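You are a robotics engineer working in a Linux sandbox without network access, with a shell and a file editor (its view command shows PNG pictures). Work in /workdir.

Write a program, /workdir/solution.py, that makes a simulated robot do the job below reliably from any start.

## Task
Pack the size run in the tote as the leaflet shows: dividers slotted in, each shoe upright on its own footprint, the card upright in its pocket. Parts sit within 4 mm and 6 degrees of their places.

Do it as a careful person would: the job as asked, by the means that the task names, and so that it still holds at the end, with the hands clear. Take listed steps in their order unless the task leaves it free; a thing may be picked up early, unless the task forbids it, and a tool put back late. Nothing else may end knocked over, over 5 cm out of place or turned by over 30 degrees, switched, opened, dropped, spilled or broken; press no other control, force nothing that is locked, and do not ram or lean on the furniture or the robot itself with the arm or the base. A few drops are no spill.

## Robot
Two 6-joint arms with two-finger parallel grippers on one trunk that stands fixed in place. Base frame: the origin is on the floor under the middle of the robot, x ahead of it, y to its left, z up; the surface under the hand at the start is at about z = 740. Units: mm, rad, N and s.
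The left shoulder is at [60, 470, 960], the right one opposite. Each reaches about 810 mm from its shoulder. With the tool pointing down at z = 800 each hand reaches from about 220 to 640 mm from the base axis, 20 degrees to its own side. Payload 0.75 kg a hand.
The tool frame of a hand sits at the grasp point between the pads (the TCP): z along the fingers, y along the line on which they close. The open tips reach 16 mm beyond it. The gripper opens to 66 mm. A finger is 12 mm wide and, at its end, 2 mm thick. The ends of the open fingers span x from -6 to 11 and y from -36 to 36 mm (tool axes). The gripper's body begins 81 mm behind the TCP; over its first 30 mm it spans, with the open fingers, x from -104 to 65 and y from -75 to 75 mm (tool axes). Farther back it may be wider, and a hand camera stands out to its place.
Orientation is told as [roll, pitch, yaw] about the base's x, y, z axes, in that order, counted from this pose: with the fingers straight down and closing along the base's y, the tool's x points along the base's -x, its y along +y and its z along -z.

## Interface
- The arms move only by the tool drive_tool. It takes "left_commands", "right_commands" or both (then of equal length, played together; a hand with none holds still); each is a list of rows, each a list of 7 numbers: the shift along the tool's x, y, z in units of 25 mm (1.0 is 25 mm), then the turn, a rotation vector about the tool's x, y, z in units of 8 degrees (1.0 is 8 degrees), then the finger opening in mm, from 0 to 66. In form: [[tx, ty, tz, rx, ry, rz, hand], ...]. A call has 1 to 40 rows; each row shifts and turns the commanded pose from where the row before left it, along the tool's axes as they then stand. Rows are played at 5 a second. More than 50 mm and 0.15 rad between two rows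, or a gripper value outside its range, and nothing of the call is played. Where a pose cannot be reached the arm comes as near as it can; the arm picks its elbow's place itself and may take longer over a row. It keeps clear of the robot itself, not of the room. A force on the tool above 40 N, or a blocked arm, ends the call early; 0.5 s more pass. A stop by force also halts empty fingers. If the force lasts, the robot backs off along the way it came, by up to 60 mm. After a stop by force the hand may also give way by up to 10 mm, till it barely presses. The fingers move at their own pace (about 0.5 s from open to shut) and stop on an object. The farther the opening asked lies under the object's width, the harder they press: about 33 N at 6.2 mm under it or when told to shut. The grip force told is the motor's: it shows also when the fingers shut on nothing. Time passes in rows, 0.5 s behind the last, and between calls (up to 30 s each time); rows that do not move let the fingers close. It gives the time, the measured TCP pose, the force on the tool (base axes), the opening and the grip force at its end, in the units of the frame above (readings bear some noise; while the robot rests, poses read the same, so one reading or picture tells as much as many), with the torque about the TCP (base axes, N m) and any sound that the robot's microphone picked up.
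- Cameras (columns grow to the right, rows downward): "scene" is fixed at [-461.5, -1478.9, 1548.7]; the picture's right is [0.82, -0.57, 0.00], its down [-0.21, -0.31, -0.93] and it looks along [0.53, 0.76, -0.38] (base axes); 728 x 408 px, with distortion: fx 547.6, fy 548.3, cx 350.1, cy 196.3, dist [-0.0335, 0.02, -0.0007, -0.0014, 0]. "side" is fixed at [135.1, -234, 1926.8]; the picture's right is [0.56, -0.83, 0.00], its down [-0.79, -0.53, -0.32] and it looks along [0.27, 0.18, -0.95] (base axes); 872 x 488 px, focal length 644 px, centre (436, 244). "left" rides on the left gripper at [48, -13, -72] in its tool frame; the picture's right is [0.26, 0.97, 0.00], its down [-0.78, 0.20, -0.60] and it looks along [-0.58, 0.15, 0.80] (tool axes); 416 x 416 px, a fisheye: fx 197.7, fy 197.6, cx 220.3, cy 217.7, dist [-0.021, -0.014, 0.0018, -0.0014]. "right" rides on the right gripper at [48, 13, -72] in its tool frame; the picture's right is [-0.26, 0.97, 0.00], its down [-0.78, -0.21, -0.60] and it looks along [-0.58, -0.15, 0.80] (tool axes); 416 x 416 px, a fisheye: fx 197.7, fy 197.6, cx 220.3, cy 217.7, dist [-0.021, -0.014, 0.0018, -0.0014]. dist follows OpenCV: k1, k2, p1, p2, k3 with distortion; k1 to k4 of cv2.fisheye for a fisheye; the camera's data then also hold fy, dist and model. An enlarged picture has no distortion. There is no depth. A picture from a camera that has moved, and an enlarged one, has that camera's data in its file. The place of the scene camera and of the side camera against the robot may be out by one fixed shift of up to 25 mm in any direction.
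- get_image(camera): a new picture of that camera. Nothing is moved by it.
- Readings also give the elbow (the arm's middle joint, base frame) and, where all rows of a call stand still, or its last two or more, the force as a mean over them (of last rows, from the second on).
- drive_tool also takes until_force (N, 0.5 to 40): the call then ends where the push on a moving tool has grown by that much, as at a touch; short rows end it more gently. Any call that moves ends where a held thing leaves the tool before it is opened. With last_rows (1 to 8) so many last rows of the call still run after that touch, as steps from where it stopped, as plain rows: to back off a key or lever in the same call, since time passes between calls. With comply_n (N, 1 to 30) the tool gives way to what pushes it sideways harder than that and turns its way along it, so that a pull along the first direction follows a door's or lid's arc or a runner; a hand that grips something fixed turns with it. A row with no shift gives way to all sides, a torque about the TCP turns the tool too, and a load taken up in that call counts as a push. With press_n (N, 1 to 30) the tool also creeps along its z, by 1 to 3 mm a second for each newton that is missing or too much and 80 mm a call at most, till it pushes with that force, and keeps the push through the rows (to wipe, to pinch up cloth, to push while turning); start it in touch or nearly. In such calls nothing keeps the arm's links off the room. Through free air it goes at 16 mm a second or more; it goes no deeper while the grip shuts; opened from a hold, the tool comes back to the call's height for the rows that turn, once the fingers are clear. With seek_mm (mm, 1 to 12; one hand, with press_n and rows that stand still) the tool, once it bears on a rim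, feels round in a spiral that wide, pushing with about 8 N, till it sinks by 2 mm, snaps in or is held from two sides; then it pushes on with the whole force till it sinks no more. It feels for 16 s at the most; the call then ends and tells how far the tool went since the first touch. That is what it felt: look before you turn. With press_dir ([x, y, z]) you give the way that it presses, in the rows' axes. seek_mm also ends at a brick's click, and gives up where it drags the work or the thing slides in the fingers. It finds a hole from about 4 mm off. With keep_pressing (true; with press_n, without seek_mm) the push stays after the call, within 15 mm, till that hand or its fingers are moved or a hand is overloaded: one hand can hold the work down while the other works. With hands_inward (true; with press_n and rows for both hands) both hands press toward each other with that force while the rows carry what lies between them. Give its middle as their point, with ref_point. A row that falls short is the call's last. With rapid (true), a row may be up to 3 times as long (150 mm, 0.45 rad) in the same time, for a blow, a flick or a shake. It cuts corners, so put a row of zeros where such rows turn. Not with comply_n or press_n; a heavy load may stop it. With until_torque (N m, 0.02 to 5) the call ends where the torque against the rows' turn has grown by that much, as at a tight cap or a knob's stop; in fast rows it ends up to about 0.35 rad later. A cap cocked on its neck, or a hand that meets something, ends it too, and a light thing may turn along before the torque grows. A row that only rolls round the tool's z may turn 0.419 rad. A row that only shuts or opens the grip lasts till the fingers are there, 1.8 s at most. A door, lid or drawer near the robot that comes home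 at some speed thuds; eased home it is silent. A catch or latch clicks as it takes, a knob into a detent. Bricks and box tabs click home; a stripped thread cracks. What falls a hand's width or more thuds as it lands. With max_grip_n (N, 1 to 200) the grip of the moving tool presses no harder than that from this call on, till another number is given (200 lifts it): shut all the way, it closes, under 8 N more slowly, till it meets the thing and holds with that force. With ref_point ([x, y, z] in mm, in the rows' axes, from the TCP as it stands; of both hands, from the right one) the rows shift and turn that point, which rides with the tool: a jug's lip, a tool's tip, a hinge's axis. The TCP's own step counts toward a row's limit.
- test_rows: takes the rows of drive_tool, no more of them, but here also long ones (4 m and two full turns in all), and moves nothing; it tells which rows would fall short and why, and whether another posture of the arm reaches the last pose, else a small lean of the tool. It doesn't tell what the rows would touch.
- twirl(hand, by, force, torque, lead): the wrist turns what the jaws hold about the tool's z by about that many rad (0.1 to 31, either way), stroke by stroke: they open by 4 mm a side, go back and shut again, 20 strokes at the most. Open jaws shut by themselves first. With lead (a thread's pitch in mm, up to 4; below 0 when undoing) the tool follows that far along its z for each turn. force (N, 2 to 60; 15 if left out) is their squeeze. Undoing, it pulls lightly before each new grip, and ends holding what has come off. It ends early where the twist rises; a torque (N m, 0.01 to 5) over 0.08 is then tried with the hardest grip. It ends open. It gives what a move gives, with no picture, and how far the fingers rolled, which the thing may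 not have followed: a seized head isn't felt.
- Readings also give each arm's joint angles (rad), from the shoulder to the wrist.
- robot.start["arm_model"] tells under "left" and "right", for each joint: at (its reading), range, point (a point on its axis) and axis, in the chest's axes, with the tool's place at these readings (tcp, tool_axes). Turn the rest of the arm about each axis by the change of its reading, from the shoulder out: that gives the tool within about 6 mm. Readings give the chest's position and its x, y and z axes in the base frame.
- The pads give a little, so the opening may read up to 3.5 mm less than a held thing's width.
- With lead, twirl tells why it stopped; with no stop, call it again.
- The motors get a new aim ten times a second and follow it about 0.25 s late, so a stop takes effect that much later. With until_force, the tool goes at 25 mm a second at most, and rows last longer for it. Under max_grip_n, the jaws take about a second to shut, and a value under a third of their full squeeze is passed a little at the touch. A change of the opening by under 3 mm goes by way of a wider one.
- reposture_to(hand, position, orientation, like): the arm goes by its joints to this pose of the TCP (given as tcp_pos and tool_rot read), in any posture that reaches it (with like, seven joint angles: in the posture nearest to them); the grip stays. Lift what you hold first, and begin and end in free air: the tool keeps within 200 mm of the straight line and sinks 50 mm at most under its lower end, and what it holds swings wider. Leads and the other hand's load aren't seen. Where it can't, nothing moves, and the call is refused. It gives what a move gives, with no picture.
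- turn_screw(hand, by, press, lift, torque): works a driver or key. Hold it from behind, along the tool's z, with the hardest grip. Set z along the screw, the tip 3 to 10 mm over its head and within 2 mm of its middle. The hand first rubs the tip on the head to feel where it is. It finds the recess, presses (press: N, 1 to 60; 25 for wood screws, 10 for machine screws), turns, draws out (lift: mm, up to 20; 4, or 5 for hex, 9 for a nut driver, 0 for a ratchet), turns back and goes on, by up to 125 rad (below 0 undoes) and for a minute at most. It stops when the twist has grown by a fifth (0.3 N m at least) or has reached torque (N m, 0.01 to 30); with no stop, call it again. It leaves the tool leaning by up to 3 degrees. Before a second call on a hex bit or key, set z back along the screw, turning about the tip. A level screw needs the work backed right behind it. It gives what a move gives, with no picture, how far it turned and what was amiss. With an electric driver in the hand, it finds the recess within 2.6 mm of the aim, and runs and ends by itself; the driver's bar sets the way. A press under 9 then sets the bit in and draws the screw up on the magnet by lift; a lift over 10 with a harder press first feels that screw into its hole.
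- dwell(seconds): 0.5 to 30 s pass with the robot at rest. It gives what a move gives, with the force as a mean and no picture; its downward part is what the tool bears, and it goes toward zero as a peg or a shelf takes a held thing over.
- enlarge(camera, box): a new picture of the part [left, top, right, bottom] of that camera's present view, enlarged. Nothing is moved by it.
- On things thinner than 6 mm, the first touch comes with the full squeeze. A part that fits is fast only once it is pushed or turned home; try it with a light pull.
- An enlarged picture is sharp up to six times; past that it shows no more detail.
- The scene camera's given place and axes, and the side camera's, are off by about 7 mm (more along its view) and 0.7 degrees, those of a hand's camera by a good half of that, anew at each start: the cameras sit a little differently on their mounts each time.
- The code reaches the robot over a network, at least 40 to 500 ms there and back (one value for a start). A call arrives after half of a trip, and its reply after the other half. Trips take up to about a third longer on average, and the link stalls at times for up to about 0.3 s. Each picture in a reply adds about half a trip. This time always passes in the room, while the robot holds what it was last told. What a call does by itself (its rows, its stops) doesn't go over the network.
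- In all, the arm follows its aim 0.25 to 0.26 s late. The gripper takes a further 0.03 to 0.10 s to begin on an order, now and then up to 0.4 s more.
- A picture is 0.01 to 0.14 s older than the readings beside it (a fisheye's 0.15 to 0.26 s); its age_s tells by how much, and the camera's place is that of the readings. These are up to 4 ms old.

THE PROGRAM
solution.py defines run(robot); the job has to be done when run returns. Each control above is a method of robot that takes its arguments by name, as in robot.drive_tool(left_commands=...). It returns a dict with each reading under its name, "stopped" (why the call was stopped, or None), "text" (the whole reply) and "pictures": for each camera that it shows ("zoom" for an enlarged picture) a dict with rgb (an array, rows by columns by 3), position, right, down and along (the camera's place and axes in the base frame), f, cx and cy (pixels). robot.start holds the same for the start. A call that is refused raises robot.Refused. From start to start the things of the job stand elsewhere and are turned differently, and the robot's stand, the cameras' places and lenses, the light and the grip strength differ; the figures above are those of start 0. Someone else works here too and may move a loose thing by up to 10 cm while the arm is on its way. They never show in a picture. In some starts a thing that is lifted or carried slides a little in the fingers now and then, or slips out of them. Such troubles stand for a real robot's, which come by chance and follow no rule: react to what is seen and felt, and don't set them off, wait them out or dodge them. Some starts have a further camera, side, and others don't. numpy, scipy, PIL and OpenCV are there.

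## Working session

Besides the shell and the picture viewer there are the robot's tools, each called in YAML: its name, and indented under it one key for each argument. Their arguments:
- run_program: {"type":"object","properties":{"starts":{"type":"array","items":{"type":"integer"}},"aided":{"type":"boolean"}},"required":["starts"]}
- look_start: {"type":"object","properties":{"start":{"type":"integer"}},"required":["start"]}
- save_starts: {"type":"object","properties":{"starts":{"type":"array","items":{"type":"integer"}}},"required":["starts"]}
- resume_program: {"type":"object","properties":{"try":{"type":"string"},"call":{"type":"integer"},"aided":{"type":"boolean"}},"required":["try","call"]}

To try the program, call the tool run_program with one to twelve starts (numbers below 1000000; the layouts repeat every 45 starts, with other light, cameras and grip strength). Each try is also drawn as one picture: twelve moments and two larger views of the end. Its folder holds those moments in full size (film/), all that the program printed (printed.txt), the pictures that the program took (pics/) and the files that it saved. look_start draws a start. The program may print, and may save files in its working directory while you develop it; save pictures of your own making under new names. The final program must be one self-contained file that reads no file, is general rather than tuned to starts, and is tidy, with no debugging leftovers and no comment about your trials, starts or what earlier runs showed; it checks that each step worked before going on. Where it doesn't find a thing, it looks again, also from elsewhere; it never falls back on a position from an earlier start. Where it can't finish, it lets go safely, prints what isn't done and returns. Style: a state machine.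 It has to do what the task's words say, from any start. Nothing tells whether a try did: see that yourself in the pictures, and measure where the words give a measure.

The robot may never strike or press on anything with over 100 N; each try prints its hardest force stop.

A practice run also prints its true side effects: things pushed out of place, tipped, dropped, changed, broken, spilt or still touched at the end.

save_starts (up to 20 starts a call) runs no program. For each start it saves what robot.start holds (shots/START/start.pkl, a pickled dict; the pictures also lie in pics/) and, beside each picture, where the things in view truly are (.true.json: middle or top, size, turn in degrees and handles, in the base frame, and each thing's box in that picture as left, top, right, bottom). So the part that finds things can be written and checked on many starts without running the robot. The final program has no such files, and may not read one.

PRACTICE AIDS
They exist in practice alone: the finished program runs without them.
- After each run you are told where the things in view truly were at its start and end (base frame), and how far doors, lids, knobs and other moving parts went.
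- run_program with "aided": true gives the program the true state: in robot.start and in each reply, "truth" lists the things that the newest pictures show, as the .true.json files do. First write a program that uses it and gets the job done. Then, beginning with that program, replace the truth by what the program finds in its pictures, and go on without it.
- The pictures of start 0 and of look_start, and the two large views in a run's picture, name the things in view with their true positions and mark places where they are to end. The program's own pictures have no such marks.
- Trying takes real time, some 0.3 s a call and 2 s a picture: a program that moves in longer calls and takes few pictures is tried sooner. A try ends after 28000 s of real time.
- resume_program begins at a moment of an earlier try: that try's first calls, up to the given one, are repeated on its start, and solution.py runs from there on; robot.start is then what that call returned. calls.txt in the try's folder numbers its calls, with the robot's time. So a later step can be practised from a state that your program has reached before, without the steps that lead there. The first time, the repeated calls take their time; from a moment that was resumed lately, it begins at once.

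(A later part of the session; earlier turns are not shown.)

View /workdir/tmp/a.png

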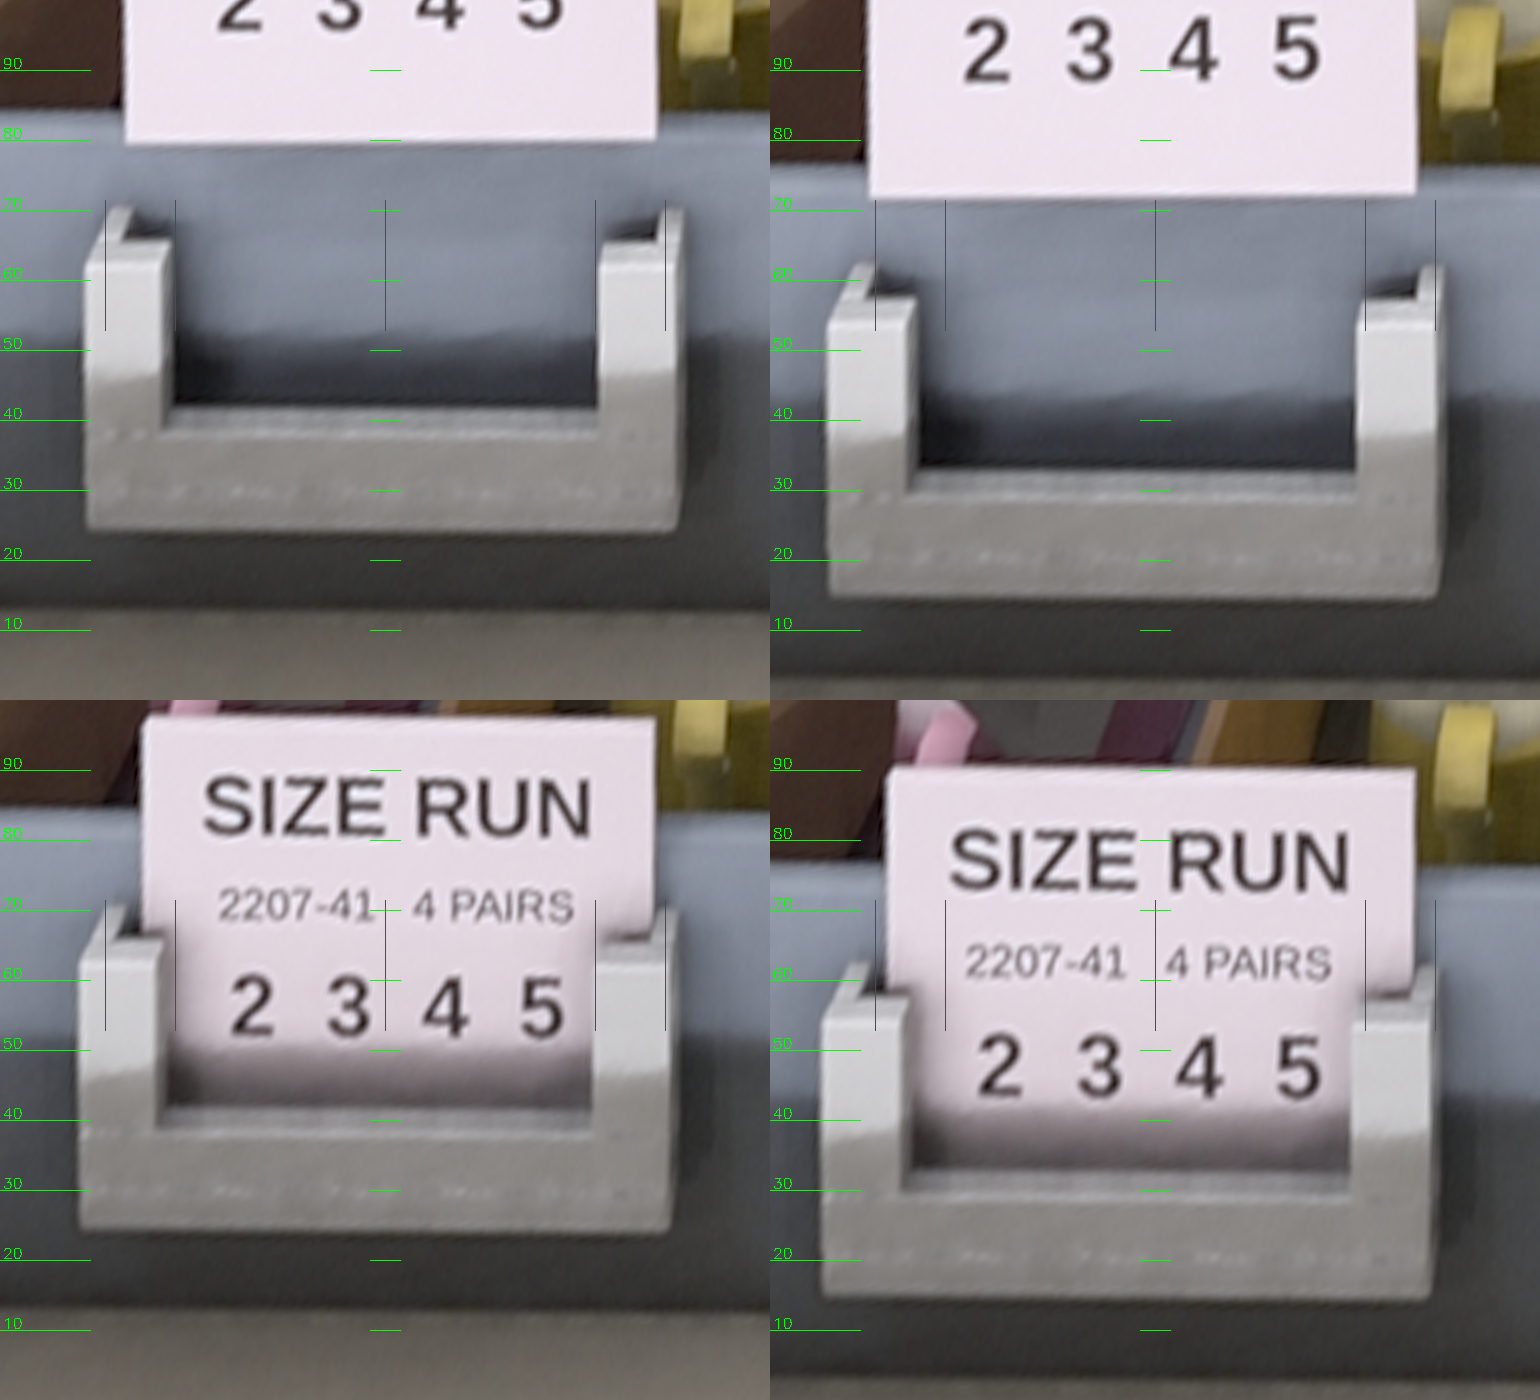

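```bash
cd /workdir && ls dev dev/src && wc -l dev/src/*.py && cat dev/build.sh && cat dev/log.py && cat dev/src/10_geom.py dev/src/20_mesh.py
```

```text
dev:
armfit.py
ba0.py
ba1.py
base0.py
build.sh
dbg.py
foot.py
grip.py
log.py
mont.py
rect.py
resume.txt
sag.py
shoedata.py
shoefit.py
shoewrite.py
show.py
src
t1.py
t10.py
t11.py
t12.py
t13.py
t14.py
t2.py
t3.py
t4.py
t5.py
t6.py
t7.py
t8.py
t9.py
truecam.py
v1
x1.py
x2.py

dev/src:
10_geom.py
20_mesh.py
30_parts.py
35_shoe.py
40_vision.py
50_arm.py
60_bench.py
70_plan.py
80_job.py
   85 dev/src/10_geom.py
   87 dev/src/20_mesh.py
   84 dev/src/30_parts.py
   62 dev/src/35_shoe.py
  320 dev/src/40_vision.py
  242 dev/src/50_arm.py
  185 dev/src/60_bench.py
  171 dev/src/70_plan.py
  244 dev/src/80_job.py
 1480 total
#!/bin/bash
# build.sh [extra.py] : development build with logging;  build.sh final : without LOG lines
cd /workdir
if [ "$1" = final ]; then cat dev/src/*.py | grep -v '^ *\(LOG\|SAVE\)(' | sed -e :a -e '/^\n*$/{$d;N;ba' -e '}' > solution.py
else cat dev/src/*.py $1 dev/log.py > solution.py; fi
python3 -m py_compile solution.py && wc -l solution.py


# ---- development logging (not part of the final program)
import pickle, time, os, sys, traceback
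np.set_printoptions(precision=2, suppress=True, linewidth=220)
_T0=time.time(); _N=[0]; _ST={'t':0,'calls':0,'truth':None}
_VI=View.__init__
def _vi(self,picture,pose,gains):
    _VI(self,picture,pose,gains); self.picture=picture; self.truth=_ST['truth']
View.__init__=_vi
def _meshname(m):
    for k,v in globals().items():
        if v is m: return k
    for i,v in enumerate(globals().get('SHOES',[])):
        if v is m: return f'SHOES[{i}]'
def _pk(bs): return [(_meshname(b.mesh),np.array(b.pose)) for b in bs]
def LOG(*a,view=None,views=(),bodies=(),others=()):
    tag=''
    views=[view] if view is not None else list(views)
    if views:
        os.makedirs('v',exist_ok=True); tag=f'[v{_N[0]}]'
        pickle.dump(dict(text=' '.join(map(str,a)),views=[dict(picture=v.picture,pose=v.pose,gains=v.gains,covers=_pk(v.covers),truth=v.truth) for v in views],bodies=_pk(bodies),others=_pk(others)),open(f'v/{_N[0]}.pkl','wb')); _N[0]+=1
    with open('log.txt','a') as f: print(f"{_ST['calls']} {_ST['t']:.0f}s",*a,tag,file=f)
class _Spy:
    def __init__(s,r): s.r=r; s.start=r.start; s.Refused=r.Refused; _ST['truth']=r.start.get('truth')
    def __getattr__(s,n):
        def f(**k):
            t=time.time(); r=getattr(s.r,n)(**k); _ST['calls']+=1; _ST['t']=r.get('t',_ST['t']); _ST['truth']=r.get('truth'); _ST['sim']=_ST.get('sim',0)+time.time()-t
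            extra=[l for l in r['text'].split('\n') if l and not l.startswith(('t:','left_','right_','chest','left joints','right joints','stops so far'))]
            if n not in('get_image','enlarge') and extra: LOG('   !',' | '.join(extra)[:260])
            return r
        return f
_run=run
def run(robot):
    try: _run(_Spy(robot))
    finally: LOG('END real',round(time.time()-_T0),'sim',round(_ST.get('sim',0)),'cpu',round(time.process_time()))
def DESCRIBE(leg):
    g=leg.grasp@inverse(FINGERTIPS); z=g[:3,2]
    return f"[{leg.arm.side} at {g[:3,3].round()} pitch {np.arctan2(z[0],-z[2])/DEG:.0f} roll {np.arcsin(z[1])/DEG:.0f} flip {int(g[1,1]<0)} -> {leg.goal[:3,3].round()} {heading(leg.goal)/DEG:.0f} {DESCRIBE(leg.taker) if leg.taker else ''}]"
def TRUE(job,part,pose):
    T=_ST['truth']
    if not T: return ''
    for t in T:
        if 'tote' in t['name']: _ST['o']=np.array([t['centre'][0]+3.5,t['centre'][1],740])
    if 'o' not in _ST: return ''
    P=part.mesh.points; c=apply(pose,[0,0,P[:,2].max()/2 if isinstance(part,Board) else 37.5*P[:,2].max()/76.3])
    C=[t for t in T if t['name'].endswith(part.name.split()[-1])]
    if not C: return 'true?'
    t=min(C,key=lambda t:np.linalg.norm(t['centre']-_ST['o']-c))
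    return f"est {c.round(1)} {heading(pose)/DEG:.1f} {lean(pose)/DEG:.1f} true {t['centre']-_ST['o']} {t['yaw']+90*('shoe' in t['name'])} {t['tilt']}"
class _P(pickle.Pickler):
    def persistent_id(s,o):
        if isinstance(o,_Spy): return 'robot'
        if isinstance(o,Mesh): return _meshname(o)
        if isinstance(o,type) and o.__name__ in globals() and globals()[o.__name__] is o and o.__module__==Job.__module__: return o.__name__
def SAVE(job):
    os.makedirs('s',exist_ok=True)
    with open(f"s/{_ST['calls']}.pkl",'wb') as f: _P(f).dump((job,_ST.get('o')))
def run(robot):
    spy=_Spy(robot)
    try:
        if robot.start.get('t',1)>0:
            name,call=open('/workdir/dev/resume.txt').read().split()
            class U(pickle.Unpickler):
                def persistent_load(s,i): return spy if i=='robot' else eval(i)
            job,o=U(open(f'/workdir/runs/{name}/s/{call}.pkl','rb')).load(); _ST['calls']=int(call)
            if o is not None: _ST['o']=o
            Job.calibrate=lambda s:s.choose
            job.run()
        else: _run(spy)
    except Exception: LOG(traceback.format_exc()); print(traceback.format_exc()[-500:])
    finally: LOG('END real',round(time.time()-_T0),'sim',round(_ST.get('sim',0)),'cpu',round(time.process_time()))
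"""Packs the size run: three long dividers, the cross divider, eight shoes, the card.

Everything is measured with the two hand cameras by fitting models of the parts to the
pictures. The tote serves as the calibration target for both arms. Lengths are in mm,
angles in rad, and poses are 4 x 4 matrices in the base frame.
"""
import contextlib
import functools
import itertools

import cv2
import numpy as np
from scipy.interpolate import CubicSpline
from scipy.optimize import least_squares
from scipy.spatial import cKDTree
from scipy.spatial.transform import Rotation

DEG = np.pi / 180


# ---------------------------------------------------------------- poses

def frame(rotation=np.eye(3), position=(0, 0, 0)):
    pose = np.eye(4)
    pose[:3, :3], pose[:3, 3] = rotation, position
    return pose


def shift(x=0.0, y=0.0, z=0.0):
    return frame(position=(x, y, z))


def turn_x(angle):
    c, s = np.cos(angle), np.sin(angle)
    return np.array([[1, 0, 0, 0], [0, c, -s, 0], [0, s, c, 0], [0, 0, 0, 1]])


def turn_y(angle):
    c, s = np.cos(angle), np.sin(angle)
    return np.array([[c, 0, s, 0], [0, 1, 0, 0], [-s, 0, c, 0], [0, 0, 0, 1]])


def turn_z(angle):
    c, s = np.cos(angle), np.sin(angle)
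    return np.array([[c, -s, 0, 0], [s, c, 0, 0], [0, 0, 1, 0], [0, 0, 0, 1]])


def inverse(pose):
    return frame(pose[:3, :3].T, -pose[:3, :3].T @ pose[:3, 3])


def from_vector(vector):
    """The pose given by a shift and a rotation vector."""
    return frame(cv2.Rodrigues(np.array(vector[3:6], float))[0], vector[:3])


def to_vector(pose):
    return np.r_[pose[:3, 3], Rotation.from_matrix(pose[:3, :3]).as_rotvec()]


def apply(pose, points):
    return np.asarray(points, float) @ pose[:3, :3].T + pose[:3, 3]


def unit(vectors):
    return vectors / (np.linalg.norm(vectors, axis=-1, keepdims=True) + 1e-12)


def heading(pose):
    return np.arctan2(pose[1, 0], pose[0, 0])


def lean(pose):
    return np.arccos(np.clip(pose[2, 2], -1, 1))


def wrap(angle):
    return (angle + np.pi) % (2 * np.pi) - np.pi


def spread(mm, degrees):
    """Standard deviations of a pose; either argument is one number or three."""
    return np.r_[np.ones(3) * mm, np.ones(3) * degrees * DEG]


# ---------------------------------------------------------------- meshes

# Materials, the most distinctive first. ANY is the unknown background; VAGUE has no clear borders.
PINK, YELLOW, GREEN, RED, BROWN, BLUE, CARD, BLACK, WHITE, BEIGE, ANY, VAGUE = range(12)


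class Mesh:
    """Triangles, wound anticlockwise as seen from outside, with a material each."""

    def __init__(self, points, faces, materials):
        self.points, self.faces = np.array(points, float), np.array(faces)
        self.materials = np.broadcast_to(materials, len(self.faces))
        shared = {}
        for index, face in enumerate(self.faces.tolist()):
            for a, b in zip(face, face[1:] + face[:1]):
                shared.setdefault((min(a, b), max(a, b)), []).append(index)
        self.edges = np.array(list(shared))
        self.sides = np.array([(pair[0], pair[-1]) for pair in shared.values()])

    def __add__(self, other):
        return Mesh(np.vstack([self.points, other.points]),
                    np.vstack([self.faces, other.faces + len(self.points)]),
                    np.r_[self.materials, other.materials])

    def moved(self, matrix):
        faces = self.faces if np.linalg.det(matrix) > 0 else self.faces[:, ::-1]
        return Mesh(apply(matrix, self.points), faces, self.materials)

    @functools.lru_cache(maxsize=None)
    def cloud(self, spacing):
        """Points along all edges, at most this far apart."""
        return np.vstack([self.points] + [np.linspace(a, b, int(np.linalg.norm(b - a) / spacing) + 2)[1:-1]
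                                          for a, b in self.points[self.edges]])


def joined(meshes):
    return sum(meshes[1:], meshes[0])


def loft(rings, material):
    """A closed skin over rings that run anticlockwise as seen from beyond the last one.

    material is one for all, or a function of the ring and the place on it.
    """
    rings = np.array(rings, float)
    count, n = rings.shape[:2]
    paint = material if callable(material) else lambda ring, place: material
    faces, materials = [], []
    for i, j in itertools.product(range(count - 1), range(n)):
        a, b = i * n + j, i * n + (j + 1) % n
        faces += [(a, b, b + n), (a, b + n, a + n)]
        materials += [paint(i, j)] * 2
    for j in range(n):
        k, top = (j + 1) % n, (count - 1) * n
        faces += [(count * n, k, j), (count * n + 1, top + j, top + k)]
        materials += [paint(0, j), paint(count - 1, j)]
    return Mesh(np.vstack([*rings, rings[0].mean(0), rings[-1].mean(0)]), faces, materials)


def stack(layers, material):
    """A solid through rectangles (x0, x1, y0, y1, z), lowest first."""
    return loft([[(x0, y0, z), (x1, y0, z), (x1, y1, z), (x0, y1, z)]
                 for x0, x1, y0, y1, z in layers], material)


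def box(x0, x1, y0, y1, z0, z1, material):
    return stack([(x0, x1, y0, y1, z0), (x0, x1, y0, y1, z1)], material)


MIRROR = np.diag([1.0, -1.0, 1.0, 1.0])


class Body:
    """A mesh at a pose."""

    def __init__(self, mesh, pose=None):
        self.mesh, self.pose = mesh, pose

    @property
    def points(self):
        return apply(self.pose, self.mesh.points)


def cloud(bodies, spacing):
    return np.vstack([apply(body.pose, body.mesh.cloud(spacing)) for body in bodies])
```

```bash
cd /workdir && cat dev/src/0*.py 2>/dev/null; cat dev/src/30_parts.py dev/src/35_shoe.py
```

```text
# ---------------------------------------------------------------- the parts

TABLE = 740.0
FLOOR, RIM = 4.0, 72.0                      # heights in the tote
HALF_LENGTH, HALF_WIDTH, WALL = 175.5, 164.5, 4.0
CELL_LENGTH, CELL_WIDTH = 173.0, 81.0
PRINT_SCALE = 0.976                         # the footprints are printed a little closer than the cells
BOARD_HEIGHT, RACK_PITCH, STAND_FLOOR = 60.0, 36.0, 6.0
POCKET_FLOOR, POCKET_TOP = 24.0, 60.0
LEFT_FOOTPRINT = [
    (-65.2, 0.0), (-60.8, -15.9), (-46.0, -22.6), (-29.9, -22.4), (-14.0, -21.6), (1.9, -23.7),
    (17.5, -26.9), (33.6, -28.2), (49.5, -25.4), (61.9, -16.0), (66.1, -0.8), (61.4, 14.3),
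    (49.1, 24.5), (33.3, 28.6), (17.1, 28.3), (1.3, 25.9), (-14.6, 23.8), (-30.5, 23.5),
    (-46.5, 22.9), (-60.9, 15.8)]


def cell(index, scale=1.0):
    """The middle of a cell's floor in the tote; 0 to 3 is the near row from the left."""
    return shift(scale * CELL_LENGTH * (index // 4 - 0.5), scale * CELL_WIDTH * (1.5 - index % 4), FLOOR)


def tote_mesh():
    def ring(inset, z):
        radius = max(5 - inset, 1)
        return [(np.sign(np.cos(middle)) * (HALF_LENGTH - inset - radius) + radius * np.cos(middle + turn),
                 np.sign(np.sin(middle)) * (HALF_WIDTH - inset - radius) + radius * np.sin(middle + turn), z)
                for middle in np.array([45, 135, 225, 315]) * DEG for turn in np.array([-45, 0, 45]) * DEG]

    profile = [(1.5, 0), (0, 2), (0, RIM - 1.4), (1.4, RIM), (WALL - 1.4, RIM), (WALL, RIM - 1.4), (WALL, FLOOR)]
    parts = [loft([ring(*level) for level in profile], BLUE)]
    x, y = HALF_LENGTH - WALL, HALF_WIDTH - WALL
    for about, side in itertools.product((np.eye(4), turn_z(np.pi)), (-5.1, 2.1)):
        parts.append(box(side, side + 3, y - 5, y, FLOOR, 64, BLUE).moved(about))
        parts += [box(x - 5, x, place + side, place + side + 3, FLOOR, 64, BLUE).moved(about)
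                  for place in (-CELL_WIDTH, 0, CELL_WIDTH)]
    wall = -HALF_LENGTH
    parts.append(box(wall - 6.5, wall, -42, 42, POCKET_FLOOR - 4, POCKET_FLOOR, WHITE))
    parts.append(box(wall - 6.5, wall - 3.7, -42, 42, POCKET_FLOOR, POCKET_FLOOR + 10, WHITE))
    rail = (box(wall - 3.7, wall, 39, 42, POCKET_FLOOR, POCKET_TOP, WHITE)
            + box(wall - 6.5, wall - 3.7, 31, 42, POCKET_FLOOR, POCKET_TOP, WHITE))
    parts += [rail, rail.moved(MIRROR)]
    edge = CubicSpline(np.arange(21), LEFT_FOOTPRINT + LEFT_FOOTPRINT[:1], bc_type="periodic")(np.arange(60) / 3)
    for index in range(8):
        mark = loft([np.c_[edge, np.full(len(edge), z)] for z in (-0.1, 0.02)], index // 2)
        parts.append(mark.moved(shift(y=-0.4) @ cell(index, PRINT_SCALE) @ (MIRROR if index % 2 else np.eye(4))))
    return joined(parts)


def long_divider_mesh():
    half = stack([(2, 170.5, -1.5, 1.5, 29), (2, 170.5, -1.5, 1.5, 53), (6, 170.5, -1.5, 1.5, 60)], BROWN)
    return joined([box(-170.5, 170.5, -1.5, 1.5, 0, 29.01, BROWN), half, half.moved(turn_z(np.pi))])


def cross_divider_mesh():
    parts = [box(-159.5, 159.5, -1.5, 1.5, 30.99, 60, WHITE)]
    for x0, x1, funnel in ((2, CELL_WIDTH - 2, 4), (CELL_WIDTH + 2, 159.5, 1)):
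        tooth = stack([(x0 + 4, x1 - funnel, -1.5, 1.5, 0), (x0, x1, -1.5, 1.5, 7), (x0, x1, -1.5, 1.5, 31)], WHITE)
        parts += [tooth, tooth.moved(turn_z(np.pi))]
    return joined(parts)


def rack_mesh():
    parts = [box(-100, 100, -76, 76, 0, STAND_FLOOR, BROWN)]
    for x, index in itertools.product((-60, 60), range(-2, 3)):
        y0, y1 = np.clip(index * RACK_PITCH + np.array([-15.5, 15.5]), -76, 76)
        parts.append(box(x - 10, x + 10, y0, y1, STAND_FLOOR, 24, BROWN))
    return joined(parts)


TOTE, LONG_DIVIDER, CROSS_DIVIDER, RACK = tote_mesh(), long_divider_mesh(), cross_divider_mesh(), rack_mesh()
SIZE_CARD = box(-37, 37, -0.9, 0.9, 0, BOARD_HEIGHT, CARD)
CARD_STAND = joined([box(-30, 30, -20, 20, 0, STAND_FLOOR, BROWN), box(-30, 30, 2, 20, 0, 22, BROWN),
                     box(-30, 30, -20, -2, 0, 22, BROWN)])

# The hand in the tool's axes; a finger's y is counted from half the opening.
FINGER = stack([(-20, 20, 7.5, 28, -76), (-25, 27, 7.2, 28, -56), (-26, 28, 6.2, 27.5, -46),
                (-20.7, 18.5, 4.7, 23.5, -32), (-2, 8.5, 0, 1.5, 16)], BLACK)
OTHER_FINGER = FINGER.moved(MIRROR)
PALM = joined([box(-19, 20, -78, 78, -96, -72, BLACK), box(-40, 20, -30, 30, -225, -96, BLACK),
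               box(20, 69, -28, 28, -125, -67, BLACK), box(-116, -36, -28, 28, -138, -93, BLACK)])
FOREARM_MESH = box(-28, 28, -32, 32, -25, 320, BLACK)
UPPER_ARM_MESH = box(-25, 70, -45, 45, 0, 325, BLACK)


# The largest left shoe, toe along x, about the middle of its bounding box. Each ring runs from heel
# to toe as (x, half width, z); the rings go from the tread up to the collar and down to the insole.
SHOE_RINGS = np.array([
    [(-69.0, 0.0, 3.5), (-63.9, 18.3, 3.1), (-45.7, 26.2, 2.8), (-21.5, 25.3, 2.3),
     (10.0, 28.5, 2.5), (41.0, 32.9, 2.7), (70.4, 23.9, 5.6), (80.0, 0.0, 7.2)],
    [(-70.4, 0.0, 9.7), (-65.4, 19.0, 7.8), (-46.6, 27.0, 8.6), (-22.1, 26.2, 8.2),
     (10.3, 29.4, 6.8), (41.2, 33.5, 6.0), (71.7, 24.1, 8.9), (82.1, 0.0, 10.9)],
    [(-68.1, 0.0, 21.6), (-63.0, 17.4, 20.0), (-45.6, 24.7, 18.8), (-22.1, 24.0, 17.4),
     (10.2, 27.1, 14.9), (41.1, 30.7, 12.9), (69.9, 22.0, 15.8), (80.2, 0.0, 19.5)],
    [(-68.0, 0.0, 37.2), (-62.3, 17.5, 35.0), (-45.1, 24.4, 30.1), (-21.9, 24.0, 21.4),
     (10.2, 27.7, 27.6), (40.0, 29.9, 27.3), (66.6, 19.6, 27.9), (74.8, 0.0, 27.9)],
    [(-68.0, 0.0, 48.7), (-62.6, 16.2, 48.3), (-45.6, 24.2, 42.0), (-21.7, 24.5, 38.3),
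     (7.2, 26.4, 45.1), (33.2, 26.9, 40.5), (52.3, 15.1, 38.6), (57.3, 0.0, 39.3)],
    [(-67.6, 0.0, 56.1), (-61.8, 16.1, 55.0), (-45.5, 24.5, 47.7), (-22.7, 24.1, 47.4),
     (0.6, 24.1, 55.8), (16.5, 18.4, 54.0), (27.3, 9.7, 51.2), (30.7, 0.0, 52.4)],
    [(-66.7, 0.0, 61.8), (-60.5, 16.2, 60.6), (-44.6, 23.3, 51.8), (-23.2, 23.8, 54.1),
     (-9.7, 20.1, 63.5), (0.3, 13.5, 65.9), (4.1, 7.4, 67.6), (5.4, 0.0, 67.8)],
    [(-66.3, 0.0, 65.3), (-59.9, 16.2, 63.5), (-44.3, 23.1, 55.9), (-22.4, 23.7, 58.2),
     (-8.4, 19.0, 66.6), (-1.5, 12.2, 70.3), (0.1, 7.0, 71.5), (1.7, 0.0, 71.9)],
    [(-63.9, 0.0, 67.7), (-57.8, 14.6, 65.7), (-42.0, 21.0, 57.8), (-23.5, 20.4, 61.1),
     (-9.7, 17.3, 69.3), (-5.5, 11.8, 73.8), (-3.9, 7.0, 75.7), (-3.2, 0.0, 76.3)],
    [(-59.2, 0.0, 64.8), (-54.2, 12.6, 63.4), (-41.9, 16.6, 55.6), (-22.7, 17.0, 58.8),
     (-13.1, 14.1, 67.1), (-8.3, 11.4, 72.0), (-6.7, 5.6, 72.7), (-6.3, 0.0, 72.6)],
    [(-62.0, 0.0, 16.0), (-56.5, 13.0, 16.0), (-44.1, 18.4, 16.0), (-19.9, 18.4, 15.0),
     (-0.1, 22.2, 14.0), (9.9, 19.9, 13.9), (14.9, 10.0, 14.0), (16.0, 0.0, 14.0)]])
# How far the rings' middle line lies to the left: at the sole, and at the collar.
SHOE_SWEEP = np.array([(-0.6, -0.1, 0.0, 0.7, 0.9, -0.1, -1.3, -2.5),
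                       (0.0, -0.1, -0.2, -0.2, -0.3, -0.3, 0.3, -0.6)])
STRAP = np.array([
    [(1.4, -29.2, 35.4), (14.1, -28.4, 34.5)], [(0.3, -29.4, 51.9), (14.6, -28.7, 48.9)],
    [(2.2, -24.0, 63.8), (16.4, -22.8, 59.0)], [(3.5, -11.4, 71.2), (17.5, -10.8, 66.1)],
    [(3.8, 0.6, 73.0), (18.2, 0.5, 67.8)], [(4.0, 12.6, 70.9), (17.9, 11.8, 65.3)],
    [(2.2, 24.5, 62.5), (16.2, 23.0, 57.9)], [(1.1, 30.4, 50.8), (14.7, 29.4, 48.4)],
    [(1.8, 31.1, 35.3), (14.0, 30.7, 34.6)]])
HEEL_LOOP = np.array([
    (-68.2, 42.5), (-67.5, 53.2), (-79.5, 63.2), (-80.5, 69.6), (-76.1, 74.9), (-69.7, 73.9), (-66.0, 65.7)])
SHOE_SCALES = (0.832, 0.888, 0.944, 1.0)


def shoe_mesh(colour, rings=SHOE_RINGS, sweep=SHOE_SWEEP, strap=STRAP, loop=HEEL_LOOP):
    trim = colour if colour in (PINK, GREEN) else BLACK

    def paint(ring, place):
        place = min(place, 27 - place)
        if ring < 2 or (6 <= ring <= 8 and place < 8):
            return WHITE
        if ring == 10 or (ring == 2 and place < 6):
            return trim
        return VAGUE if ring == 9 else colour

    middle = np.linspace(*sweep, 5)[[0, 0, 0, 0, 1, 3, 4, 4, 4, 4, 4], :, None] * (0, 1, 0)
    around = np.hstack([middle + rings * (1, -1, 1), (middle + rings)[:, -2::-1]])
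    body = loft(CubicSpline(np.arange(15), around, axis=1, bc_type="periodic")(np.arange(28) / 2), paint)
    lining = (strap - (0, 0, 35)) * (1, 0.92, 0.93) + (0, 0, 35)
    return (body + loft(np.hstack([strap, lining[:, ::-1]]), colour)
            + loft([np.insert(loop, 1, y, axis=1) for y in (-4.3, 4.3)], colour))


SHOES = [shoe_mesh(colour).moved(np.diag([scale, scale * side, scale, 1]))
         for colour, scale in enumerate(SHOE_SCALES) for side in (1, -1)]
```

```bash
cd /workdir && cat dev/src/40_vision.py
```

```text
# ---------------------------------------------------------------- pictures

# Per material: its tint, and how much each part of the tint varies.
TINTS, TINT_SPREADS = np.hsplit(np.float32([
    [0.52, 0.22, 1.00, 0.16, 0.10, 0.12],
    [0.19, -1.15, 1.00, 0.10, 0.28, 0.12],
    [-0.65, -0.30, 0.96, 0.22, 0.12, 0.12],
    [1.10, -0.08, 1.00, 0.22, 0.12, 0.12],
    [0.35, -0.44, 0.90, 0.08, 0.11, 0.12],
    [-0.08, 0.14, 0.92, 0.05, 0.06, 0.09],
    [0.14, 0.07, 1.05, 0.05, 0.05, 0.07],
    [0.00, 0.00, 0.68, 0.12, 0.12, 0.08],
    [0.03, -0.03, 1.04, 0.045, 0.055, 0.09],
    [0.12, -0.17, 0.98, 0.06, 0.07, 0.10]]), 2)
ON_TABLE = spread((10, 10, 1.5), (0.7, 0.7, 6))     # how far a standing thing may be from where it is expected


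def tint(rgb):
    """log(R/G), log(B/G) and, with a small weight, the log of the brightness."""
    logs = np.log(np.maximum(rgb, 0) + 6)
    return np.stack([logs[..., 0] - logs[..., 1], logs[..., 2] - logs[..., 1], 0.2 * logs.max(-1)], -1)


def grey_balance(rgb):
    """Channel gains that make the palest parts of a picture neutral."""
    pixels = cv2.GaussianBlur(rgb.astype(np.float32), (0, 0), 1.5).reshape(-1, 3)
    pixels = pixels[pixels.max(1) < 250]
    pale = np.median(pixels[pixels.min(1) >= np.percentile(pixels.min(1), 92)], 0) + 1
    return pale[1] / pale * np.float32([1.02, 1, 0.98])


class View:
    """A picture, its lens and the pose of its camera."""

    def __init__(self, picture, pose, gains):
        self.pose, self.gains = pose, gains
        self.f = picture["f"]
        self.focal = np.array([self.f, picture.get("fy", self.f)])
        self.centre = np.array([picture["cx"], picture["cy"]]) - 0.5
        self.fisheye = picture["dist"] if picture.get("model") == "fisheye" else None
        self.rgb = picture["rgb"].astype(np.float32) * np.float32(gains)
        self.size = np.array(self.rgb.shape[1::-1])
        self.covers = []

    def shares(self):
        """Per pixel, how likely each material is, in a frame of zeros."""
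        tints = tint(cv2.GaussianBlur(self.rgb, (0, 0), 0.7))
        distance = (((tints[:, :, None] - TINTS) / TINT_SPREADS) ** 2).sum(-1)
        odds = (1 + distance / 12) ** -7.5 / TINT_SPREADS.prod(1) ** 0.5
        return np.pad(odds / odds.sum(-1, keepdims=True), ((1, 1), (1, 1), (0, 0)))

    def pixels(self, rays):
        """Where rays, given in the camera's axes, meet the picture."""
        if self.fisheye is None:
            scale = 1 / np.maximum(rays[..., 2], 1e-6)
        else:
            across = np.hypot(rays[..., 0], rays[..., 1]) + 1e-9
            angle = np.minimum(np.arctan2(across, rays[..., 2]), 1.3)
            scale = angle * np.polyval(np.r_[self.fisheye[::-1], 1].astype(angle.dtype), angle ** 2) / across
        return rays[..., :2] * scale[..., None] * self.focal + self.centre

    def shows(self, rays):
        pixels = self.pixels(rays)
        inside = ((pixels > 1) & (pixels < self.size - 2)).all(-1)
        return inside & (unit(rays)[..., 2] > np.cos(61 * DEG))

    def share(self, rays, materials):
        """How surely the picture has these materials along these rays."""
        pixels = np.clip(np.rint(self.pixels(rays)) + 1, 0, self.size + 1).astype(int)
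        return self.shares[pixels[..., 1], pixels[..., 0], materials]

    def colours(self, rays):
        pixels = np.clip(self.pixels(rays), -1, 9999).astype(np.float32)
        return cv2.remap(self.rgb, pixels[..., 0], pixels[..., 1], cv2.INTER_CUBIC)

    def local(self, body):
        return apply(inverse(self.pose) @ body.pose, body.mesh.points)

    def cast(self, rays, bodies):
        """Per unit ray: the distance, the material and the index of the first body met."""
        depth = np.full(len(rays), np.inf)
        material, owner = np.full(len(rays), ANY), np.full(len(rays), -1)
        for index, body in enumerate(bodies):
            points = self.local(body)
            middle = unit(unit(points).mean(0))
            width = (unit(points) @ middle).min()
            near = np.flatnonzero(rays @ middle >= (width if width > 0 else -1))
            a, b, c = points[body.mesh.faces.T]
            normals = np.cross(b - a, c - a)
            height = (normals * a).sum(1)
            front = np.flatnonzero(height < -1e-9)
            if not len(near) or not len(front):
                continue
            inside = np.ones((len(near), len(front)), bool)
            for p, q in ((a, b), (b, c), (c, a)):
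                inside &= rays[near] @ np.cross(p[front], q[front]).T <= 0
            ray, face = np.nonzero(inside)
            ray, face = near[ray], front[face]
            far = height[face] / (rays[ray] * normals[face]).sum(1)
            order = np.argsort(-far)
            order = order[far[order] < depth[ray[order]]]
            ray = ray[order]
            depth[ray], material[ray], owner[ray] = far[order], body.mesh.materials[face[order]], index
        return depth, material, owner

    def outline(self, body, others):
        """Points on the visible borders between the body's materials and what lies beside them.

        Returns the points and the directions across the border, in the camera's axes, and the
        materials behind and ahead of it; the one behind is the more distinctive.
        """
        mesh, points = body.mesh, self.local(body)
        a, b, c = points[mesh.faces.T]
        front = (np.cross(b - a, c - a) * a).sum(1) < 0
        one, two = mesh.sides.T
        painted = front[one] & (mesh.materials[one] != mesh.materials[two])
        start, end = points[mesh.edges[(front[one] != front[two]) | painted].T]
        counts = np.ceil(np.linalg.norm(unit(start) - unit(end), axis=1) * self.f / 4).astype(int)
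        edge = np.repeat(np.arange(len(counts)), counts)
        part = ((np.arange(len(edge)) - (np.cumsum(counts) - counts)[edge] + 0.5) / counts[edge])[:, None]
        start, end = start[edge], end[edge]
        first = (1 - part) / np.linalg.norm(start, axis=1, keepdims=True)
        second = part / np.linalg.norm(end, axis=1, keepdims=True)
        points, across = (first * start + second * end) / (first + second), unit(np.cross(start, end))
        keep = self.shows(points)
        points, across = points[keep], across[keep]

        probes = unit(points)[:, None] + across[:, None] * np.array([-2.5, -0.3, 0.3, 2.5])[:, None] / self.f
        bodies = [body] + [other for other in others if other is not body]
        depth, material, owner = (x.reshape(-1, 4) for x in self.cast(unit(probes.reshape(-1, 3)), bodies))
        distance = np.linalg.norm(points, axis=1)
        keep = (material[:, 0] == material[:, 1]) & (material[:, 2] == material[:, 3])
        keep &= (material[:, 1] != material[:, 2]) & (owner[:, 1:3] == 0).any(1)
        keep &= depth[:, 1:3].max(1) > distance - 1
        keep &= ((owner[:, 1:3] == 0) | (depth[:, 1:3] > distance[:, None] - 1)).all(1)
        keep &= self.shows(probes).all(1) & (material.min(1) < BEIGE) & (material.max(1) < VAGUE)
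        covered = self.cast(unit(probes[:, ::3].reshape(-1, 3)), self.covers)[0].reshape(-1, 2).min(1)
        keep &= covered > distance
        flip = np.where(material[:, 1] < material[:, 2], 1, -1)[:, None]
        return points[keep], (across * flip)[keep], material[keep, 1:3].min(1), material[keep, 1:3].max(1)

    def find_borders(self, points, across, behind, ahead, reach):
        """How far along across, in pixels, one material gives way to the other, and whether it does."""
        steps = np.arange(-reach - 2.75, reach + 3, 0.5)
        tints = tint(self.colours(unit(points)[:, None] + across[:, None] * steps[:, None] / self.f))
        total = np.pad(np.cumsum(tints, 1), ((0, 0), (1, 0), (0, 0)))
        before, after = (total[:, 6:-6] - total[:, :-12]) / 6, (total[:, 12:] - total[:, 6:-6]) / 6
        base = TINTS[np.minimum(ahead, BEIGE)][:, None]
        contrast = np.linalg.norm(TINTS[behind][:, None] - base, axis=-1)
        direction = unit(TINTS[behind][:, None] - base)
        along = ((before - base) * direction).sum(-1)
        astray = np.linalg.norm(before - base - along[..., None] * direction, axis=-1)
        drop = ((before - after) * direction).sum(-1) / contrast * np.clip(along / contrast / 0.4, 0, 1)
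        drop /= 1 + (astray / (0.13 + 0.2 * np.abs(along))) ** 4
        places = steps[5:-6] + 0.25
        best = (np.tanh(drop) * (1 - 0.3 * (places / reach) ** 2)).argmax(1)
        offset, found = places[best], drop[np.arange(len(best)), best] > 0.22

        steps = np.arange(-4, 4.1, 0.5)
        rays = unit(points)[:, None] + across[:, None] * (offset[:, None] + steps)[..., None] / self.f
        colours = self.colours(rays)
        change = unit(colours[:, 12:15].mean(1) - colours[:, 2:5].mean(1))
        slope = np.maximum(((colours[:, 2:] - colours[:, :-2]) * change[:, None]).sum(-1), 1e-3)
        centre = np.zeros(len(best))
        for width in (1.6, 1.2, 1.2):
            weight = slope ** 2 * np.exp(-0.5 * ((steps[1:-1] - centre[:, None]) / width) ** 2)
            centre = weight @ steps[1:-1] / weight.sum(1)
        return offset + centre, found & self.shows(rays).all(1)

    def floor_balance(self, tote):
        """The channel gains that give the tote's floor its proper tint beside the footprints."""
        points, across, behind, ahead = self.outline(tote, [])
        found = self.find_borders(points, across, behind, ahead, 3)[1] & (behind <= RED)
        seen = np.median(tint(self.colours((unit(points) + across * 4 / self.f)[None]))[0, found], 0)
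        red, blue, _ = np.exp(1.06 * (TINTS[BLUE] - seen))
        return self.gains * np.array([red, 1, blue])


class Fit:
    """Moves a rigid group of bodies till their borders lie on those in the views.

    The pose is that of the first body. sigma tells how well it is known beforehand, along the
    axes of pivot; reaches are the search widths in pixels of a hand camera, pass by pass.
    """

    def __init__(self, views, group, others, sigma, reaches=(8, 4, 2, 1.5), pivot=None):
        self.pivot = group[0].pose if pivot is None else pivot
        self.vector, self.prior = np.zeros(6), np.diag(1 / sigma ** 2)
        others = [other for other in others if not any(other is body for body in group)]
        for reach in reaches:
            copies = [Body(body.mesh, self.motion @ body.pose) for body in group]
            self.expected = 0
            marks = [self.measure(view, body, copies + others, reach) for view in views for body in copies]
            self.solve(*(np.concatenate(column) for column in zip(*marks)))
        self.pose = self.motion @ group[0].pose
        self.quality = self.matched / max(self.expected, 1)
        self.sigma = np.sqrt(np.diag(np.linalg.inv(self.information + self.prior)))

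    @property
    def motion(self):
        return self.pivot @ from_vector(self.vector) @ inverse(self.pivot)

    def measure(self, view, body, scene, reach):
        """Border points in the pivot's frame, each with the plane on which it was seen."""
        points, across, behind, ahead = view.outline(body, scene)
        self.expected += len(points)
        reach = np.ceil(reach * max(1.0, view.f / 200))
        if len(points):
            offset, found = view.find_borders(points, across, behind, ahead, reach)
            points, across = points[found], (across - unit(points) * offset[:, None] / view.f)[found]
        normals = across @ view.pose[:3, :3].T * view.f / np.linalg.norm(points, axis=1, keepdims=True)
        points = apply(inverse(self.motion @ self.pivot) @ view.pose, points)
        return (points, normals, normals @ view.pose[:3, 3], np.full(len(points), reach),
                np.full(len(points), max(1.0, view.f / 200) ** 0.5))

    def solve(self, points, normals, heights, reach, noise):
        crowding = 1 + len(points) / 60
        for softness in (1.0, 0.5, 0.35, 0.25, 0.25, 0.25):
            pose = self.pivot @ from_vector(self.vector)
            miss = (apply(pose, points) * normals).sum(1) - heights
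            slope = np.c_[normals @ self.pivot[:3, :3], np.cross(points, normals @ pose[:3, :3])]
            weight = 1 / (1 + (miss / (softness * reach)) ** 2) ** 2 / (0.3 * noise) ** 2 / crowding
            self.information = slope.T @ (slope * weight[:, None])
            pull = slope.T @ (miss * weight) + self.prior @ self.vector
            self.vector = self.vector - np.linalg.solve(self.information + self.prior, pull)
        self.matched = int((np.abs(miss) < 1.2 * noise).sum())
        self.closeness = np.exp(-0.5 * (miss / (0.5 * noise)) ** 2).sum() / max(self.expected, 1)


def refine(views, group, others, sigma, pivot=None):
    """The best Fit, searching more and more widely till the group fits well."""
    fits = []
    for reaches in ((2.5, 1.5, 1.2), (5, 3, 1.5, 1.2), (10, 7, 4, 2, 1.2)):
        fits.append(Fit(views, group, others, sigma, reaches, pivot))
        if fits[-1].quality > 0.85:
            break
    return max(fits, key=lambda fit: fit.closeness)


def likeness(view, group, others, offsets):
    """How well the colours in the view suit the group when it is shifted by each of the offsets."""
    corners = np.vstack([view.local(body) for body in group])
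    middle = unit(unit(corners).mean(0))
    axes = np.linalg.svd(unit(corners) - np.outer(unit(corners) @ middle, middle), full_matrices=False)[2][:2]
    angles = np.arctan2(corners @ axes.T, (corners @ middle)[:, None])
    margin = 0.12 * np.ptp(angles, axis=0).max()
    spans = np.tan(np.clip(np.linspace(angles.min(0) - margin, angles.max(0) + margin, 22), -1.3, 1.3))
    rays = unit(middle + np.array(list(itertools.product(*spans.T))) @ axes)
    depth, material, owner = view.cast(rays, group + others)
    own = (owner >= 0) & (owner < len(group)) & (material < ANY)
    if not own.any():
        return np.zeros(len(offsets))
    main = material[own].min()
    keep = own | ((material != main) & (material != VAGUE))
    points = (rays * np.where(own, depth, np.median(depth[own]))[:, None])[keep]
    points = (points + (offsets @ view.pose[:3, :3])[:, None]).astype(np.float32)
    shares = view.share(points, np.where(own, material, main)[keep])
    return shares @ np.where(own, 1, -1)[keep] / own.sum()


def moved(group, pose):
    """Copies of the bodies, moved together so that the first has this pose."""
    return [Body(body.mesh, pose @ inverse(group[0].pose) @ body.pose) for body in group]


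def search(views, group, others, poses, width, count=3, steps=11):
    """Slides the group about each of the poses, by up to width, and returns the likeliest places."""
    line = np.linspace(-width, width, steps)
    offsets = np.array(list(itertools.product(line, line, [0])))
    results = []
    for pose in poses:
        scores = sum(likeness(view, moved(group, pose), others, offsets) for view in views)
        results.append((scores.max(), shift(*offsets[scores.argmax()]) @ pose))
    return [pose for _, pose in sorted(results, key=lambda result: -result[0])[:count]]


def unexplained(views, material, known, blur):
    """Spots over the table where the material shows though no known body accounts for it, best first."""
    grid = np.stack(np.meshgrid(np.arange(-320, 330, 8.0), np.arange(-760, 730, 8.0), 30.0), -1)[:, :, 0]
    total, count = np.zeros(grid.shape[:2]), np.zeros(grid.shape[:2])
    for view in views:
        rays = unit(apply(inverse(view.pose), grid))
        open_to_view = view.shows(rays)
        open_to_view[open_to_view] = view.cast(rays[open_to_view], view.covers)[2] < 0
        shown = open_to_view & (view.share(rays, material) > 0.5)
        shown[shown] = view.cast(rays[shown], known)[1] != material
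        weight = open_to_view * (rays @ view.pose[2, :3]) ** 4
        total, count = total + shown * weight, count + weight
    score = cv2.GaussianBlur(total / (count + 0.1), (0, 0), blur / 8)
    peaks = (score == cv2.dilate(score, np.ones((9, 9)))) & (score > 0.12)
    return grid[peaks][np.argsort(-score[peaks])] * (1, 1, 0)


def best_views(views, spot, count):
    """The views that show most of the space over this spot, and most steeply."""
    def worth(view):
        rays = unit(apply(inverse(view.pose), spot + list(itertools.product((-60, 0, 60), (-60, 0, 60), [30]))))
        return (view.shows(rays) & (view.cast(rays, view.covers)[2] < 0)) @ (rays @ view.pose[2, :3]) ** 2
    return sorted(filter(worth, views), key=worth, reverse=True)[:count]


def find(views, group, known, material, attitudes):
    """Searches the table for the group, with its first body in one of these attitudes. Returns a Fit or None."""
    size = np.ptp(np.vstack([body.points for body in group]), axis=0).max()
    for spot in unexplained(views, material, known, size / 9)[:4]:
        near = best_views(views, spot, 2)
        poses = [shift(*spot) @ turn_z(yaw * DEG) @ attitude for yaw in range(0, 360, 15) for attitude in attitudes]
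        fits = []
        for pose in search(near[:1], group, known, poses, 45, 3):
            turned = [shift(*pose[:3, 3]) @ turn_z(yaw * DEG) @ frame(pose[:3, :3]) for yaw in (-5, 0, 5)]
            start = moved(group, search(near, group, known, turned, 12, 1, 7)[0])
            fits += [Fit([view], start, known, ON_TABLE, (6, 4, 2.5, 1.5), shift(*pose[:3, 3])) for view in near]
        fit = max(fits, key=lambda fit: fit.closeness * fit.matched / (fit.matched + 25))
        LOG('find', material, spot, [(round(f.quality, 2), round(float(f.closeness), 2)) for f in fits], fit.matched, fit.pose[:3, 3], round(heading(fit.pose) / DEG, 1), views=near, bodies=moved(group, fit.pose), others=known)
        if fit.quality > 0.45 and fit.matched > 25:
            return fit
    return None
```

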